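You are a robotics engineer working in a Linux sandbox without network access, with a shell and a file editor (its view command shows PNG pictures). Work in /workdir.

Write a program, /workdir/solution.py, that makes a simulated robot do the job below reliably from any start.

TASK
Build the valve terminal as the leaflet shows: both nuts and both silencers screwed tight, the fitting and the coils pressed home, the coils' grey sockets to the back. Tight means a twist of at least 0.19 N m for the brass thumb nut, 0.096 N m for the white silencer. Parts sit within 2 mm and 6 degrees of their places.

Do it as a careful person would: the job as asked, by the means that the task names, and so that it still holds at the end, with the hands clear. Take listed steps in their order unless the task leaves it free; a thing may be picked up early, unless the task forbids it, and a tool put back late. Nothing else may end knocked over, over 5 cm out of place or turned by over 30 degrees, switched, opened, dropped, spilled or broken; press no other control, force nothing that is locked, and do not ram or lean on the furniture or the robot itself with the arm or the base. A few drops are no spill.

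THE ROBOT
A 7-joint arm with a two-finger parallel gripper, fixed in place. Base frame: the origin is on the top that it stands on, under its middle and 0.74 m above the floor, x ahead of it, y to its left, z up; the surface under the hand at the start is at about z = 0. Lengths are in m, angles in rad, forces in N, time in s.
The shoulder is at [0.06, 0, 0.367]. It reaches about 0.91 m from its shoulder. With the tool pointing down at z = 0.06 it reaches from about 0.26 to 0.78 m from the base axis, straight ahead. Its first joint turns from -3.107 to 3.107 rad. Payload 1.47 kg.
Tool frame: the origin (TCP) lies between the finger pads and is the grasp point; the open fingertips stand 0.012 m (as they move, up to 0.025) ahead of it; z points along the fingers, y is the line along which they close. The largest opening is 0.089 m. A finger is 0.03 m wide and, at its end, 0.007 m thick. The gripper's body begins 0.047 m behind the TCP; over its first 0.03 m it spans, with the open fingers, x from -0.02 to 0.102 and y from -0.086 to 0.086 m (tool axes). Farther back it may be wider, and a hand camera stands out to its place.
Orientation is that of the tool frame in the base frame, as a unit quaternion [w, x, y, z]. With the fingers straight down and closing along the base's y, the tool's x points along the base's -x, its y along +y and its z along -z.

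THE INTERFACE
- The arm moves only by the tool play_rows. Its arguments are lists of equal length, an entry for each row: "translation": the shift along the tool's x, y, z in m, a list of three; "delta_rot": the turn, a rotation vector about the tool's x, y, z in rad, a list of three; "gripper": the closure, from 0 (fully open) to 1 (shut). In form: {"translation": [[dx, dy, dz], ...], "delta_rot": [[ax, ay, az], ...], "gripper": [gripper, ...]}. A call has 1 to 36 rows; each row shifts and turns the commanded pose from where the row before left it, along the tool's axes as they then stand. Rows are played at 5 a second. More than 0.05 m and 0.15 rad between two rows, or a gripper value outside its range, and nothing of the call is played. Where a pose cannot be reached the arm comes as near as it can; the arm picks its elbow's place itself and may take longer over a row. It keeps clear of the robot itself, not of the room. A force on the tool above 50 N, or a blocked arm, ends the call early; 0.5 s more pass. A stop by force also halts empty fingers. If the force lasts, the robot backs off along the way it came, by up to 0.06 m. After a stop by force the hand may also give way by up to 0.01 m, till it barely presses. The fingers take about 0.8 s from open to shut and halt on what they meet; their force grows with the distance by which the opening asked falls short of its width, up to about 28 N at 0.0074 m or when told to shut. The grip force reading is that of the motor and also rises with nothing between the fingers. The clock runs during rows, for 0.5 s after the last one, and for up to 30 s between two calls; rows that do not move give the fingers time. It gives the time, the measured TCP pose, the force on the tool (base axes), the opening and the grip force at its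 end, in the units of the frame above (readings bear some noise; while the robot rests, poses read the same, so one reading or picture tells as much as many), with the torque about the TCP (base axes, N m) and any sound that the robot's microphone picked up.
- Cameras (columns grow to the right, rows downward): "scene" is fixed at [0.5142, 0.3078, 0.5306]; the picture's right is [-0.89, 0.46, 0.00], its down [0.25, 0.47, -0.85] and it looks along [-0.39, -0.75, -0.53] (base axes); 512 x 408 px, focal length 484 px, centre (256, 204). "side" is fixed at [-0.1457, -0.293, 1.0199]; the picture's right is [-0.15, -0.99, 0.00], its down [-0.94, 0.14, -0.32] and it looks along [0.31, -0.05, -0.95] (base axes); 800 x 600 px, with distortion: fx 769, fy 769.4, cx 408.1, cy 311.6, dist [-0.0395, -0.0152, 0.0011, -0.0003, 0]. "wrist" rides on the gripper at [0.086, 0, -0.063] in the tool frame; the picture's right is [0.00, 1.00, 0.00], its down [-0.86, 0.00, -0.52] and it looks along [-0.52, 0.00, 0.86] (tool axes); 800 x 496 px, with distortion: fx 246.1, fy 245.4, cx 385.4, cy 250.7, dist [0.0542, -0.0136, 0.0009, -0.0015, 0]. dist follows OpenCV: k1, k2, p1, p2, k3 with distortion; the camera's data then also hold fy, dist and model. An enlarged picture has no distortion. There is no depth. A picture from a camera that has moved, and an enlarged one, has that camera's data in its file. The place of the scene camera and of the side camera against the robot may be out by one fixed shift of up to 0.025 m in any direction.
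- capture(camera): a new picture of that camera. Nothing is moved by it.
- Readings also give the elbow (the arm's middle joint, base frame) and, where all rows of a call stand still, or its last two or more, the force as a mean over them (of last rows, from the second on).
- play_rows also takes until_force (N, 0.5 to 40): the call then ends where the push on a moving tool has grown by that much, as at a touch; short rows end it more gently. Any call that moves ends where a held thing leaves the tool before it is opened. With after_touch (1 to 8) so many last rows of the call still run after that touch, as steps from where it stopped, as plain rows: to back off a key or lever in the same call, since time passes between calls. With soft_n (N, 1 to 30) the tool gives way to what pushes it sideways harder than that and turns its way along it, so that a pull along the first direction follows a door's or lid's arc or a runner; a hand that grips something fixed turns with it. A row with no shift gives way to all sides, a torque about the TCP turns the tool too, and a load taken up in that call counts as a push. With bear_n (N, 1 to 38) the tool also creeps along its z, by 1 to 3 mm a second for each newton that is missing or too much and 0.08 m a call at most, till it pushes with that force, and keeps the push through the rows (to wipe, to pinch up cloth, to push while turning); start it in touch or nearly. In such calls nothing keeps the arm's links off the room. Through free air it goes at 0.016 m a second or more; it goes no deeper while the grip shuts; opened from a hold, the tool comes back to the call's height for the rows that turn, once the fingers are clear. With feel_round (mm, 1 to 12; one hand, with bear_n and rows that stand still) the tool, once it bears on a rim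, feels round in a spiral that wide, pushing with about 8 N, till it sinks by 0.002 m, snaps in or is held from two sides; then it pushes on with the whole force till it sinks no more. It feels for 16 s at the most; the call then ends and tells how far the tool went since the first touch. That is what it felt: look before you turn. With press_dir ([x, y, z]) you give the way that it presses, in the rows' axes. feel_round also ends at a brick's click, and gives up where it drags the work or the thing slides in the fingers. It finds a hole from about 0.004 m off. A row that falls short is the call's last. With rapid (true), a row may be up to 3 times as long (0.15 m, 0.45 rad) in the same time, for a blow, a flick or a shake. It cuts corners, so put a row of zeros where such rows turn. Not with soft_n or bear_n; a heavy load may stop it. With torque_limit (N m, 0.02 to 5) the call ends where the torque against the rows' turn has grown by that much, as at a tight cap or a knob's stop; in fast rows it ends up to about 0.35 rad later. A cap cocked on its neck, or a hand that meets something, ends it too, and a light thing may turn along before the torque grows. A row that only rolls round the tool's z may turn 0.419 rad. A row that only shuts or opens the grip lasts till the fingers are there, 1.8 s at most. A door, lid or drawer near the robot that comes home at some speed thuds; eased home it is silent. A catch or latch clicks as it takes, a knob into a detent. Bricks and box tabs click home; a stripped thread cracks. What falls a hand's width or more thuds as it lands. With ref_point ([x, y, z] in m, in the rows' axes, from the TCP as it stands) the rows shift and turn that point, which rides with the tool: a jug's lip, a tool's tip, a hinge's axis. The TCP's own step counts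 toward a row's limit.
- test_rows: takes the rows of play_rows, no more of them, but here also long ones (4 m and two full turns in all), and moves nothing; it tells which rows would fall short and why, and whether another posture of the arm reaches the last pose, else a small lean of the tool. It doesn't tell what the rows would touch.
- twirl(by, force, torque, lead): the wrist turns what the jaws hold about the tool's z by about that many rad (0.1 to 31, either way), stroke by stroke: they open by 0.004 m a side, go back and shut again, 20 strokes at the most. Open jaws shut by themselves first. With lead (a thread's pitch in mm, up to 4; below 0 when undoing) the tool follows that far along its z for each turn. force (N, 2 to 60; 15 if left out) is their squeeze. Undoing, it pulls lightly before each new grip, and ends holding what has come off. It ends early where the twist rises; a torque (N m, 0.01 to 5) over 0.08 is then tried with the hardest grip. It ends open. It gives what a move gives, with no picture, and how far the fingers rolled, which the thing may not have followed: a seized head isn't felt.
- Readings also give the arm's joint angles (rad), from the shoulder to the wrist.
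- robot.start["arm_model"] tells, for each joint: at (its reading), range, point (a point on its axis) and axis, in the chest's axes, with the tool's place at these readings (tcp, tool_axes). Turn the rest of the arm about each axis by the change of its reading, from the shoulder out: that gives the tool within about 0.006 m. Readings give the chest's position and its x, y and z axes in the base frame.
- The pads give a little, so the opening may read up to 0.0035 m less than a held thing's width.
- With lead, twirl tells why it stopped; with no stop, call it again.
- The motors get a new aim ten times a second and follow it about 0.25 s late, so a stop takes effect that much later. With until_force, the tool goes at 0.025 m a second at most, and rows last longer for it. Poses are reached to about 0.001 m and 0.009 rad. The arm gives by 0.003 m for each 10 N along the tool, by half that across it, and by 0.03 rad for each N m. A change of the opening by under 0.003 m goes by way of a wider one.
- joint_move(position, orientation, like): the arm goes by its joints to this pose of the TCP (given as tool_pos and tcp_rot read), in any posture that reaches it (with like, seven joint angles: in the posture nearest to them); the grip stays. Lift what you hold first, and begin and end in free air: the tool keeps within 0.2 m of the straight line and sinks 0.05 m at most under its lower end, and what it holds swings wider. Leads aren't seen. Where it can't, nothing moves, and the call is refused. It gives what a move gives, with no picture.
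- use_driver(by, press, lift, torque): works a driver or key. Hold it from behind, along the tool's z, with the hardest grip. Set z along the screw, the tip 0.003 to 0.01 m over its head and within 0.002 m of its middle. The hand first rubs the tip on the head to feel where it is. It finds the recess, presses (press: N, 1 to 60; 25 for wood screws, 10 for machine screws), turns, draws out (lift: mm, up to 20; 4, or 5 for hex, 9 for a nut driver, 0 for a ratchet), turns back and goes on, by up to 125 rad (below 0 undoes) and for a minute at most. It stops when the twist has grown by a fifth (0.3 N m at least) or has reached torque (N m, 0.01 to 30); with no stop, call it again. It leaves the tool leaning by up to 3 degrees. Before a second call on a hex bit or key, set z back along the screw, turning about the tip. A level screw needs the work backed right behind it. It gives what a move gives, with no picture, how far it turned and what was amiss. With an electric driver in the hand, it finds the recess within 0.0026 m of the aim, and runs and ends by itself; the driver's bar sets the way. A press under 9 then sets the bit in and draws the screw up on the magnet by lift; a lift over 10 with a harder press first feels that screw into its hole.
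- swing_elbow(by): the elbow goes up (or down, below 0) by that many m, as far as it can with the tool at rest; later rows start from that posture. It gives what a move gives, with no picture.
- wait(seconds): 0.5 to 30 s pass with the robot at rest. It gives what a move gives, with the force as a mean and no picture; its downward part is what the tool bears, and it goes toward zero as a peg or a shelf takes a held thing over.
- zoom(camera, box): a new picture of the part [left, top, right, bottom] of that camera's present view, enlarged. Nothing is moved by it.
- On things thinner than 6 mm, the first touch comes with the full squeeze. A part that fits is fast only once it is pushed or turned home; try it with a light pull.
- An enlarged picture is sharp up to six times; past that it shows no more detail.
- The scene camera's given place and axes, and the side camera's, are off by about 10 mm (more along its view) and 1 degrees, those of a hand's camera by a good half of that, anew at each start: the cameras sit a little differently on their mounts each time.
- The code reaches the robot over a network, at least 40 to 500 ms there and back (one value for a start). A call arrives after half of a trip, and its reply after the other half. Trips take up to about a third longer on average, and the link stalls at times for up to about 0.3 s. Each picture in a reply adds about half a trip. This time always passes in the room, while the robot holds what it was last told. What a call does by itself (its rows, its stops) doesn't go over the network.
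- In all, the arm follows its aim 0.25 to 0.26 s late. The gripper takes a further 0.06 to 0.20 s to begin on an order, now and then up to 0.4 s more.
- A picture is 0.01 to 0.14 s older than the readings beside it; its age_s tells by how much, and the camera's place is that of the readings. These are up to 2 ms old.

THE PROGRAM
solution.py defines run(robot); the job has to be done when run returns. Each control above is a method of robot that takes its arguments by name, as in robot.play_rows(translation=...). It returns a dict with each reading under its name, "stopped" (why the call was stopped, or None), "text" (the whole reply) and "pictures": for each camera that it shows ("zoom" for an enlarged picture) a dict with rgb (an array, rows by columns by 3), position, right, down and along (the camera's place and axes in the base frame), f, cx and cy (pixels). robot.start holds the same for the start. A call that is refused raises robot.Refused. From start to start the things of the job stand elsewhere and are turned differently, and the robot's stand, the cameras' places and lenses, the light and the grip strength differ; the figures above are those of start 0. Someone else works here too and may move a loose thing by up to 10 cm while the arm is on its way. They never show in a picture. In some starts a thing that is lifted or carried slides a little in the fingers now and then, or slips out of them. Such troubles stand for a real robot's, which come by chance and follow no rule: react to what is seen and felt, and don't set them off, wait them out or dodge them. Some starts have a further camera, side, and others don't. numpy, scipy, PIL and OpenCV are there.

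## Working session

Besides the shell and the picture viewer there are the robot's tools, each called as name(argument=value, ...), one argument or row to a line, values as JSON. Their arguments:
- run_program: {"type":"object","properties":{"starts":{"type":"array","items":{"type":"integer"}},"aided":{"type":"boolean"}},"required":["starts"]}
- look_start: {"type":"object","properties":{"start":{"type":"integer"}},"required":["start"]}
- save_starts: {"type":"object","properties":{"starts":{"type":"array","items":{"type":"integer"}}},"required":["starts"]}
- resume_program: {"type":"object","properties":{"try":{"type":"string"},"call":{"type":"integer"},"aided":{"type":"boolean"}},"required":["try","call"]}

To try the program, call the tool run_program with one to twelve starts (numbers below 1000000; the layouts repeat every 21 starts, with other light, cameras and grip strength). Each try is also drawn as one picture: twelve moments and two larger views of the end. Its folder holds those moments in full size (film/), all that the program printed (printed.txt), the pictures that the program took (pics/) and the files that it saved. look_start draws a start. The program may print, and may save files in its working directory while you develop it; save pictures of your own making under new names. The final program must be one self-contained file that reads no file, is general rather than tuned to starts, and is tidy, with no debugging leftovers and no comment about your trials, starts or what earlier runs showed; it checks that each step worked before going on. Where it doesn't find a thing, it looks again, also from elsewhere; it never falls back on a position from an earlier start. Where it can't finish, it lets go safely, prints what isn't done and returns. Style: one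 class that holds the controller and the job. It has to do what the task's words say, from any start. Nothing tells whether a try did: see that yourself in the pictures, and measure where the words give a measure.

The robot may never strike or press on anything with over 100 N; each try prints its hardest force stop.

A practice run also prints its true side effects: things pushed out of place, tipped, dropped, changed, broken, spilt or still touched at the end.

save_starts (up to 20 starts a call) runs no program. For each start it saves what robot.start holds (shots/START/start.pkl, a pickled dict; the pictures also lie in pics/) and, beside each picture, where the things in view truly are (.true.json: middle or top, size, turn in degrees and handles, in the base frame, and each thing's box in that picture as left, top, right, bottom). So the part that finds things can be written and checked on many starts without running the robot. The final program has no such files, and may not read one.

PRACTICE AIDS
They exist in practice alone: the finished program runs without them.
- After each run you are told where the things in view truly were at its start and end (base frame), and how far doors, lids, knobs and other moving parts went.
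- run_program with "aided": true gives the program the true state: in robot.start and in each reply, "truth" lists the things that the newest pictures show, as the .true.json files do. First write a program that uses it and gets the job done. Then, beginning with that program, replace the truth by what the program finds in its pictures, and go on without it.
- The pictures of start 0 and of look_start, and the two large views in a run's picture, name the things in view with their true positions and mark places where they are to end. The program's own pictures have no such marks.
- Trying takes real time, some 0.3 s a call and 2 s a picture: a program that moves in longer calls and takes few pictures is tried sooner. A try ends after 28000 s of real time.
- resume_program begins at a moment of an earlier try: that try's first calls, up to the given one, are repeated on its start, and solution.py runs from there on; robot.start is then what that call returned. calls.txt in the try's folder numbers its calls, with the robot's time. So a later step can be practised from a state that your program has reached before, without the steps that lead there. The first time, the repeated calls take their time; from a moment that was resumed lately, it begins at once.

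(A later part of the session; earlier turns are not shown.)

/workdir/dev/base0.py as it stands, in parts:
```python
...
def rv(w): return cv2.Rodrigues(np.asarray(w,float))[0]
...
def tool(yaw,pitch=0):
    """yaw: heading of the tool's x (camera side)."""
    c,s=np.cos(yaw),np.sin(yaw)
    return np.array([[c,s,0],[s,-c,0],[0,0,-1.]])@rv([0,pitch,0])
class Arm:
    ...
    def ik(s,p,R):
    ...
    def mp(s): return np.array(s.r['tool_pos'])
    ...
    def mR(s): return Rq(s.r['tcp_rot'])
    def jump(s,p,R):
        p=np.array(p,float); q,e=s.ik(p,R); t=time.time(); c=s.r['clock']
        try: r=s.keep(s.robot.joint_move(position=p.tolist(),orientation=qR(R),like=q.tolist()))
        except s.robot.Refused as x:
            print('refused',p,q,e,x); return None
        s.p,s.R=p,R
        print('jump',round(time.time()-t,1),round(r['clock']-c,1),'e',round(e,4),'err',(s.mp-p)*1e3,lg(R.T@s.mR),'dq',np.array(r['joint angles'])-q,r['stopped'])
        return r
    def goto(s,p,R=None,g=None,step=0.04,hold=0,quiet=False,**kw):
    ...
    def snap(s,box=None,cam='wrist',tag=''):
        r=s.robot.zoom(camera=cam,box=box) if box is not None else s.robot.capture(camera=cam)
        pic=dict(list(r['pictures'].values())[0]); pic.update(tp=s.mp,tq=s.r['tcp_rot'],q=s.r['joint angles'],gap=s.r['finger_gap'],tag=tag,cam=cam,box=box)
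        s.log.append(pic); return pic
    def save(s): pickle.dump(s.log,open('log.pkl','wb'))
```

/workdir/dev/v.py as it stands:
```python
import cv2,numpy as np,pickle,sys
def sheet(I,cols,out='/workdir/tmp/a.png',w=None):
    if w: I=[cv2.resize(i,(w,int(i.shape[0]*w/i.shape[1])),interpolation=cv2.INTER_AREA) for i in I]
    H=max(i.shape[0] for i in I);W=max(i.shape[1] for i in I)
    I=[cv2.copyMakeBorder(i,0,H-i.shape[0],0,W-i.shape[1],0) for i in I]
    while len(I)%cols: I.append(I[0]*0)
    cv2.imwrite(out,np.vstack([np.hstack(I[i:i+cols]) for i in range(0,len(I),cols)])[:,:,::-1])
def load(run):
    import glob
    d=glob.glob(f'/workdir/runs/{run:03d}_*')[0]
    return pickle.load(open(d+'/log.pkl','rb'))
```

View /workdir/tmp/a.png

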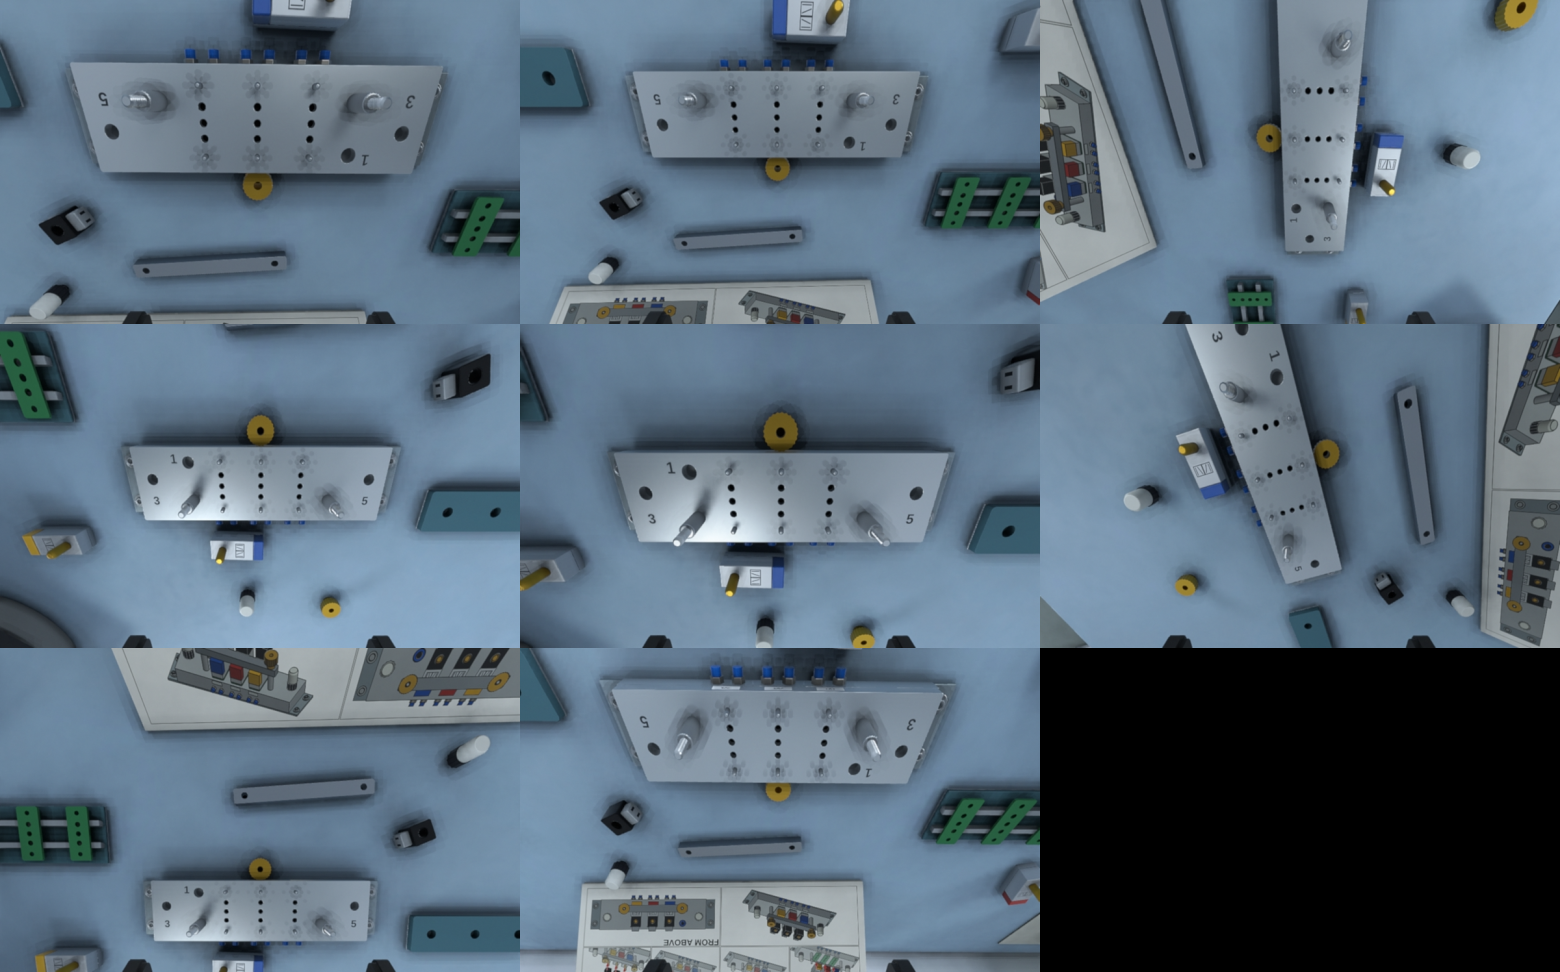

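View /workdir/tmp/b.png

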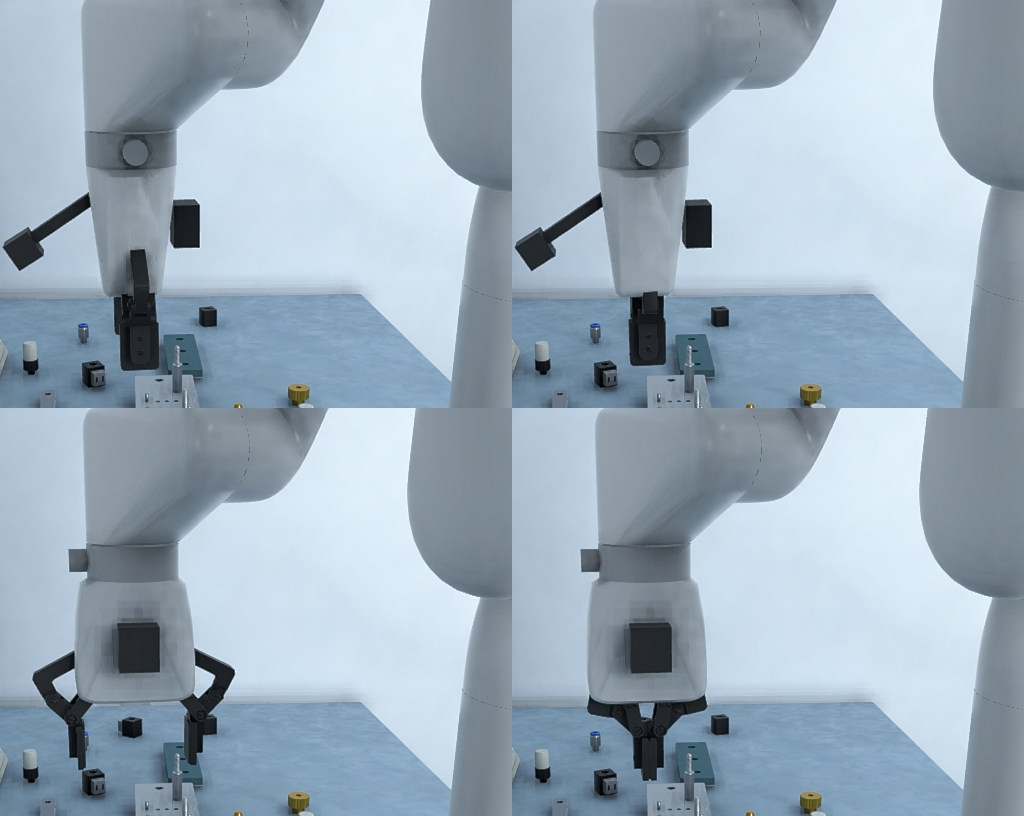

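```bash
cd /workdir/dev; cat > cal0.py <<'E'
from v import *
exec(open('base0.py').read())
from scipy.optimize import least_squares
from scipy.ndimage import map_coordinates
L=[p for p in load(5) if p['tag']=='man']
def cam(p,c):
    Rc=np.array([p['right'],p['down'],p['along']]).T
    u,_,vt=np.linalg.svd(Rc);Rc=u@vt
    return p['position']+Rc@c[:3],Rc@rv(c[3:6])
def proj(p,c,X):
    t,R=cam(p,c); x=(X-t)@R
    f=p['f']*(1+(c[6] if len(c)>6 else 0))
    return np.stack([f*x[...,0]/x[...,2]+p['cx'],f*x[...,1]/x[...,2]+p['cy']],-1)
H=np.array([[x,y] for x in(-.04,0,.04) for y in (-.01,0,.01)]+[[-.106,.007],[.106,.007],[-.07,.022]])
def world(m,H): return np.c_[H,np.zeros(len(H))]@rv([0,0,m[3]]).T+m[:3]
m=np.array([0.4666,-0.0862,0.03,-np.pi/4])
obs=[]
for i,p in enumerate(L):
    g=p['rgb'].astype(np.float32).mean(2)
    bg=cv2.medianBlur(g.astype(np.uint8),41).astype(np.float32)
    n,lab,st,ce=cv2.connectedComponentsWithStats((g<0.62*bg).astype(np.uint8))
    ok=(st[:,4]>12)&(st[:,4]<900); ce=ce[ok]
    uv=proj(p,np.zeros(6),world(m,H))
    best=max(((np.linalg.norm((uv+c-uv[4])[:,None]-ce[None],axis=2).min(1)<6).sum(),tuple(c)) for c in ce)
    d=np.linalg.norm((uv+np.array(best[1])-uv[4])[:,None]-ce[None],axis=2)
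    for k in range(12):
        if d[k].min()<14: obs.append((i,k,ce[d[k].argmin()]))
    print(i,best[0],np.array(best[1])-uv[4])
def res(x):
    W=world(x[6:10],np.r_[H[:9]*x[16:18],x[10:16].reshape(3,2)])
    return np.concatenate([proj(L[i],x[:6],W[k])-u for i,k,u in obs])
x=least_squares(res,np.r_[np.zeros(6),m,H[9:].ravel(),1,1],loss='soft_l1',f_scale=.5,x_scale='jac').x
print(x,np.std(res(x)))
# subpixel rims
for it in range(3):
    pts=[]
    Hh=np.r_[H[:9]*x[16:18],x[10:16].reshape(3,2)]
    rad=np.r_[[.0025]*9,[.0048]*3] if it==0 else np.r_[[x[18]]*9,x[19:22]]
    an=np.linspace(0,2*np.pi,24,endpoint=False); cs=np.c_[np.cos(an),np.sin(an)]
    for i,p in enumerate(L):
        g=cv2.GaussianBlur(p['rgb'].astype(np.float32).mean(2),(0,0),0.7)
        for k in range(12):
            rr=rad[k]+np.linspace(-.0011,.0011,45)
            P=world(x[6:10],(Hh[k]+cs[:,None]*rr[None,:,None]).reshape(-1,2)); uv=proj(p,x[:6],P).reshape(24,45,2)
            if uv.min()<2 or uv[...,1].max()>494: continue
            v=map_coordinates(g,[uv[...,1],uv[...,0]],order=3); d=np.gradient(v,axis=1)
            for a in range(24):
                j=d[a].argmax()
                if 2<j<42: pts.append((i,k,*uv[a,j]))
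    pts=np.array(pts)
    def res2(x):
        Hh=np.r_[H[:9]*x[16:18],x[10:16].reshape(3,2)]; rad=np.r_[[x[18]]*9,x[19:22]]; W=world(x[6:10],Hh); out=[]
        for i,p in enumerate(L):
            s=pts[pts[:,0]==i]; t,R=cam(p,x[:6]); k=s[:,1].astype(int)
            r=np.c_[(s[:,2]-p['cx'])/p['f'],(s[:,3]-p['cy'])/p['f'],np.ones(len(s))]@R.T
            X=t+r*((x[8]-t[2])/r[:,2])[:,None]
            out.append((np.linalg.norm((X-W[k])[:,:2],axis=1)-rad[k])*1e3)
        return np.concatenate(out)
    x=least_squares(res2,np.r_[x[:18],rad[0],rad[9:]],loss='soft_l1',f_scale=.1,x_scale='jac').x
    print(np.round(x*1000,2),np.std(res2(x)))
for i,p in enumerate(L):
    s=pts[:,0]==i
    f=lambda d: res2(np.r_[x[:6],x[6:10]+d,x[10:]])[s]
    print(i,least_squares(f,np.zeros(4),loss='soft_l1',f_scale=.1,x_scale='jac').x*1e3)
np.save('cal7.npy',x)
E
python3 cal0.py
```

```text
0 12 [ -1.9713 -41.6387]
1 12 [ -2.4425 -32.1474]
2 7 [28.3245  0.038 ]
3 5 [61.4596 14.8921]
4 3 [77.732  17.4951]
5 6 [-50.3202 -57.3559]
6 9 [-0.3325 21.9937]
7 12 [ -1.4746 -31.771 ]
[-0.0065  0.0027  0.0177  0.0205  0.0468 -0.0712  0.463  -0.098   0.0352 -0.7044 -0.0924  0.0052  0.094   0.0055 -0.0603  0.0185  0.8343  0.8896] 20.241656793737082
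[  -5.83    2.01   17.99   18.58   44.68  -72.34  463.04  -97.86   35.15 -704.95  -92.3     5.11   93.72    5.32  -60.14   18.55  833.51  889.47    2.26
    4.64    4.59    4.64] 0.49906062433801346
[  -5.41    1.9    18.43   18.75   43.26  -72.7   463.02  -97.76   35.23 -705.47  -92.07    5.14   93.59    5.25  -59.99   18.52  833.85  889.      2.16
    4.5     4.51    4.61] 0.47191232179978587
[  -4.92    2.02   18.94   19.91   41.25  -72.57  463.07  -97.69   35.32 -707.38  -91.91    5.11   93.41    5.2   -59.96   18.46  835.81  892.23    2.09
    4.35    4.45    4.58] 0.46840181326668334
0 [-0.0335  0.4089 -2.4936  2.5758]
1 [-0.0872 -0.1792  2.7792  2.344 ]
2 [-0.2295  0.1375 -1.9138  0.992 ]
3 [ 0.0869 -0.2064 -0.4231 -0.9212]
4 [ 0.0604  0.0313  0.2157 -0.1892]
5 [ 0.1118  0.0295 -0.3585  3.6614]
6 [ 0.0035  0.1891  1.585  -5.2842]
7 [ 0.1832 -0.3339  0.6719  3.2975]
```

```bash
cd /workdir/dev; python3 - <<'E'
s=open('cal0.py').read()
a=s.index("    uv=proj(p,np.zeros(6),world(m,H))"); b=s.index("def res(x)")
s=s[:a]+'''    t,R=cam(p,np.zeros(6)); r=np.c_[(ce[:,0]-p['cx'])/p['f'],(ce[:,1]-p['cy'])/p['f'],np.ones(len(ce))]@R.T
    X=t+r*((0.03-t[2])/r[:,2])[:,None]; Z=X[:,0]+1j*X[:,1]; Hc=H[:,0]+1j*H[:,1]
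    best=(0,)
    for a in Z:
        for b in Z:
            k=(b-a)/.04
            if abs(k-np.exp(1j*m[3]))<0.2:
                d=np.abs((a+k*Hc)[:,None]-Z[None]); sc=np.maximum(0,1-d.min(1)/np.r_[[.003]*9,[.012]*3]).sum()
                if sc>best[0]: best=(sc,d,a,k)
    d=best[1]
    for k in range(12):
        if d[k].min()<(0.003 if k<9 else 0.008): obs.append((i,k,ce[d[k].argmin()]))
    print(i,best[0],best[2],abs(best[3]),np.angle(best[3]))
'''+s[b:]
open('cal0.py','w').write(s)
E
python3 cal0.py
```

```text
0 10.336990326086593 (0.45509072642950854-0.09902156418487668j) 0.9163729404224552 -0.7868322443771442
1 10.379797970349456 (0.45573326509561957-0.09890838453363848j) 0.9246458931398114 -0.7883621901464607
2 9.514531913785014 (0.45467280383388387-0.09797281753886777j) 0.9255556275278416 -0.7894575640803857
3 10.458285570904492 (0.4539456548011435-0.09882403718183824j) 0.925617577182609 -0.7885270009976544
4 10.411344256633411 (0.4545329428124266-0.09877462115713384j) 0.9182320176548123 -0.7862444425748418
5 10.305932424185874 (0.4544441466721403-0.09956464697811807j) 0.9222425365857594 -0.7873193046951903
6 10.059581783230861 (0.45545197900301243-0.09701123293905067j) 0.9225978408772643 -0.7830451248105692
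7 10.295259823912632 (0.45583448484242733-0.09811502544459037j) 0.9256515840527536 -0.7888123331123584
[-0.0008  0.0035 -0.0065  0.0038  0.006  -0.0014  0.4545 -0.0993  0.0304 -0.7838 -0.1036  0.0059  0.1038  0.0059 -0.0679  0.0209  0.9483  0.9972] 0.28776448153082496
[  -0.79    3.23   -6.43    3.03    5.8    -0.87  454.49  -99.25   30.52 -784.68 -103.65    5.98  103.69    5.97  -67.83   20.92  948.45  996.3     2.34
    4.85    4.86    5.18] 0.13849681022095012
[  -0.8     3.21   -6.41    2.97    5.87   -0.89  454.5   -99.25   30.54 -784.66 -103.63    5.98  103.68    5.97  -67.81   20.91  948.35  996.31    2.34
    4.85    4.86    5.18] 0.13887679050548726
[  -0.8     3.21   -6.4     2.98    5.86   -0.9   454.5   -99.25   30.53 -784.65 -103.63    5.98  103.68    5.98  -67.81   20.91  948.33  996.25    2.34
    4.85    4.86    5.18] 0.1388324843912866
0 [-0.015  -0.1232  0.042   0.4882]
1 [ 0.2087 -0.0506  0.0087  0.3675]
2 [-0.0349  0.0694 -0.0058 -0.2546]
3 [0.0427 0.0164 0.1089 0.2697]
4 [ 0.0292 -0.0867  0.036  -0.0155]
5 [-0.0846  0.0272 -0.1876  0.5492]
6 [ 0.0129 -0.0404 -0.2554 -0.6397]
7 [-0.2236  0.059   0.3024 -0.1728]
```

```bash
cd /workdir; cat >> dev/base0.py <<'E'
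CAMP=np.array([0.086,0,-0.063]); CAMR=np.array([[0,1,0],[-0.8559,0,-0.5172],[-0.5172,0,0.8559]]).T
def view(a,X,az,el,D,size,tag,off=0.0):
    """camera at azimuth az / elevation el from X; optical axis off rad steeper"""
    X=np.array(X); c=X+D*np.array([np.cos(az)*np.cos(el),np.sin(az)*np.cos(el),np.sin(el)])
    pitch=-(np.pi/2-np.radians(31.14)-(el+off))
    R=tool(az,pitch); p=c-R@CAMP
    q,e=a.ik(p,R)
    if e>1e-3 or abs(q[6])>3.0: print('no ik',tag,az,el); return
    if a.mp[2]<0.2: a.goto(a.p+[0,0,0.2-a.p[2]],quiet=True)
    up=np.array([0,0,max(0,0.2-p[2])])
    if a.jump(p+up,R) is None: return
    a.goto(p,hold=2,quiet=True)
    x=CAMR.T@(a.mR.T@(X-a.mp)-CAMP); u=385.4+246*x[0]/x[2]; v=250.7+246*x[1]/x[2]-7; h=max(41,246*size/x[2]/2)
    a.snap([u-h*1.61,v-h,u+h*1.61,v+h],tag=tag); a.log[-1]['X']=X
E
cat > dev/e2.py <<'E'
def run(robot):
    a=Arm(robot); a.goto(a.p+[0,0,0.05]); r=np.radians
    for tag,X,azs,size in [('nut',[0.409,-0.277,0.011],[-120,-60],0.04),('sil',[0.342,-0.189,0.022],[-110,-70],0.06),('fit',[0.769,-0.266,0.014],[-150,-170],0.04),('coil',[0.635,-0.162,0.013],[-110,-60],0.05),('coil2',[0.698,-0.456,0.013],[-170,120],0.05),('valve',[0.388,-0.13,0.029],[-130,-80],0.08),('bar',[0.582,-0.041,0.006],[-130,120],0.12),('plate',[0.372,0.102,0.018],[130,-100],0.07),('stud',[0.50,-0.152,0.055],[-130,-80],0.07),('pin',[0.4545,-0.0993,0.035],[-130,-80],0.05)]:
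        for az,el,D,off in [(azs[0],24,0.22,0),(azs[1],50,0.16,0),(azs[1],88,0.16,-0.5)]:
            if tag in('bar','plate','coil') and el<30: el=35
            view(a,X,r(az),r(el),D,size,tag,off)
    a.save()
E
cat dev/base0.py dev/e2.py > solution.py; python3 - <<'E'
exec(open('/workdir/dev/base0.py').read())
R=tool(0,-0.5);print(R@CAMR[:,2],R[:,2]); R=tool(0,0);print(R@CAMR[:,2])
E
```

```text
[-0.8642  0.     -0.5032] [-0.4794  0.     -0.8776]
[-0.5172  0.     -0.8559]
```

run_program(
  starts=[7],
)

```text
start 7: the program ran to its end; ended at 166 s after 108 calls; force stops 0; side effects: none; picture: runs/006_start7/film.png
truly, at the start (base frame, m): green seal plate middle [0.296, 0.178, 0.018], turned -45.0 degrees; blue valve middle [0.388, -0.13, 0.029], turned 43.0 degrees; green seal plate middle [0.334, 0.14, 0.018], turned -45.0 degrees; red valve middle [0.34, 0.282, 0.029], turned 149.0 degrees; green seal plate middle [0.372, 0.102, 0.018], turned -45.0 degrees; yellow valve middle [0.249, 0.016, 0.029], turned -134.0 degrees; clamp bar middle [0.582, -0.041, 0.006], turned -41.0 degrees; black solenoid coil middle [0.698, -0.456, 0.013], turned -121.0 degrees; black solenoid coil middle [0.635, -0.162, 0.013], turned 68.0 degrees; black solenoid coil middle [0.776, -0.366, 0.013], turned -83.0 degrees; brass thumb nut middle [0.487, -0.067, 0.011], turned -124.0 degrees; brass thumb nut middle [0.409, -0.277, 0.011], turned 62.0 degrees; white silencer middle [0.725, -0.134, 0.022], turned -155.0 degrees; white silencer middle [0.342, -0.189, 0.022], turned -105.0 degrees; blue supply fitting middle [0.769, -0.266, 0.014], turned -67.0 degrees; seal rest middle [0.334, 0.14, 0.008], turned -45.0 degrees
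truly, at the end (base frame, m): green seal plate middle [0.296, 0.178, 0.018], turned -45.0 degrees; blue valve middle [0.388, -0.13, 0.029], turned 43.0 degrees; green seal plate middle [0.334, 0.14, 0.018], turned -45.0 degrees; red valve middle [0.34, 0.282, 0.029], turned 149.0 degrees; green seal plate middle [0.372, 0.102, 0.018], turned -45.0 degrees; yellow valve middle [0.249, 0.016, 0.029], turned -134.0 degrees; clamp bar middle [0.582, -0.041, 0.006], turned -41.0 degrees; black solenoid coil middle [0.698, -0.456, 0.013], turned -121.0 degrees; black solenoid coil middle [0.635, -0.162, 0.013], turned 68.0 degrees; black solenoid coil middle [0.776, -0.366, 0.013], turned -83.0 degrees; brass thumb nut middle [0.487, -0.067, 0.011], turned -124.0 degrees; brass thumb nut middle [0.409, -0.277, 0.011], turned 62.0 degrees; white silencer middle [0.725, -0.134, 0.022], turned -155.0 degrees; white silencer middle [0.342, -0.189, 0.022], turned -105.0 degrees; blue supply fitting middle [0.769, -0.266, 0.014], turned -67.0 degrees; seal rest middle [0.334, 0.14, 0.008], turned -45.0 degrees
41  0.0075] None
jump 0.6 1.6 e 0.0 err [ 0.3359 -0.071  -0.4   ] [0.0005 0.0003 0.    ] dq [ 0.0125  0.0028 -0.014  -0.0016  0.0069 -0.0003 -0.0057] None
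jump 0.7 2.1 e 0.0 err [-0.3307 -0.907   0.1   ] [ 0.001  -0.0009  0.0022] dq [ 0.0114  0.0012 -0.019  -0.0041  0.0145  0.0091 -0.0041] None
no ik coil2 2.0943951023931953 0.8726646259971648
no ik coil2 2.0943951023931953 1.53588974175501
jump 0.9 2.5 e 0.0 err [-0.1186 -0.4827 -0.3   ] [ 0.0034 -0.0015 -0.0032] dq [ 0.057  -0.0005 -0.059   0.0027 -0.0017 -0.0062 -0.0042] None
jump 0.5 1.7 e 0.0 err [ 0.5815 -0.4552 -0.1   ] [ 0.0004  0.0026 -0.0017] dq [ 0.0119  0.001  -0.012   0.0003 -0.0052 -0.0044  0.0013] None
jump 0.7 1.5 e 0.0 err [0.1696 0.7416 0.1   ] [ 0.0018  0.0029 -0.0024] dq [-0.0151 -0.0021  0.019   0.0044  0.0038 -0.0042 -0.0003] None
jump 0.9 1.9 e 0.0 err [ 0.303   0.3804 -0.4   ] [-0.0053  0.005   0.0031] dq [ 0.0143  0.0031 -0.014  -0.0051 -0.0076  0.0068  0.0098] None
jump 1.5 4.8 e 0.0 err [-0.1155  0.0255 -0.4   ] [-0.0003 -0.0023  0.0013] dq [-0.0257  0.0005  0.026   0.0009 -0.0154 -0.0013  0.0139] None
jump 0.5 1.5 e 0.0 err [0.8641 0.171  0.2   ] [-0.0019  0.0041 -0.0044] dq [-0.0403  0.0032  0.045  -0.0066 -0.0223  0.0031  0.0102] None
jump 0.9 2.5 e 0.0 err [-0.297   0.0196 -0.7   ] [ 0.0004 -0.0017 -0.0012] dq [-0.0153  0.0014  0.017   0.0026  0.0014 -0.0039 -0.0017] None
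jump 1.0 4.2 e 0.0 err [ 0.6185 -0.1552 -0.4   ] [-0.0034 -0.      0.0019] dq [-0.0005  0.0037 -0.002  -0.0035 -0.0024  0.0015  0.0027] None
jump 0.4 1.6 e 0.0 err [0.2304 0.4416 0.5   ] [ 0.002  -0.0017  0.004 ] dq [-0.0409 -0.0014  0.042   0.0012  0.0074 -0.0029 -0.0023] None
jump 1.1 3.4 e 0.0001 err [ 0.1814  0.8173 -0.2   ] [ 0.002   0.0005 -0.0046] dq [ 0.0258 -0.0016 -0.024   0.0041  0.0084  0.0003 -0.0088] None
jump 0.6 1.8 e 0.0 err [ 0.5815 -0.5552  0.1   ] [ 0.0037 -0.0028 -0.0019] dq [ 0.0021  0.0006 -0.005  -0.0016  0.005   0.0009 -0.0088] None
jump 0.6 1.5 e 0.0 err [ 0.3696 -0.1584 -0.2   ] [ 0.0008 -0.0014  0.0032] dq [-0.0386  0.0001  0.037  -0.0003 -0.0016 -0.0015  0.0047] None
jump 0.6 2.1 e 0.0 err [ 0.3814 -0.2827  0.    ] [-0.0017  0.0023  0.0012] dq [ 0.2463 -0.0013 -0.244  -0.0001 -0.008  -0.008   0.0085] None
jump 0.7 1.9 e 0.0 err [-0.0185  0.0448  0.    ] [ 0.0004  0.0026 -0.0017] dq [ 0.0509 -0.0019 -0.051   0.001   0.0009  0.0002 -0.0024] None
jump 0.4 1.6 e 0.0 err [ 0.1696 -0.1584 -0.2   ] [0.0049 0.0004 0.0004] dq [-0.1243 -0.0022  0.126   0.0031  0.0162 -0.0046 -0.0119] None
```

```bash
cd /workdir/dev; python3 -c "
from v import *
L=load(6)
print([p['tag'] for p in L])
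c=lambda p:np.clip(p['rgb'][:,130:670]*1.25,0,255).astype(np.uint8)
sheet([c(p) for p in L[:13]],4,w=400)
sheet([p['rgb'] for p in L[13:]],3,'/workdir/tmp/b.png',w=520)
"
```

```text
['nut', 'nut', 'nut', 'sil', 'sil', 'sil', 'fit', 'fit', 'coil', 'coil', 'coil', 'coil2', 'valve', 'valve', 'valve', 'bar', 'bar', 'bar', 'plate', 'plate', 'plate', 'stud', 'stud', 'stud', 'pin', 'pin', 'pin']
```

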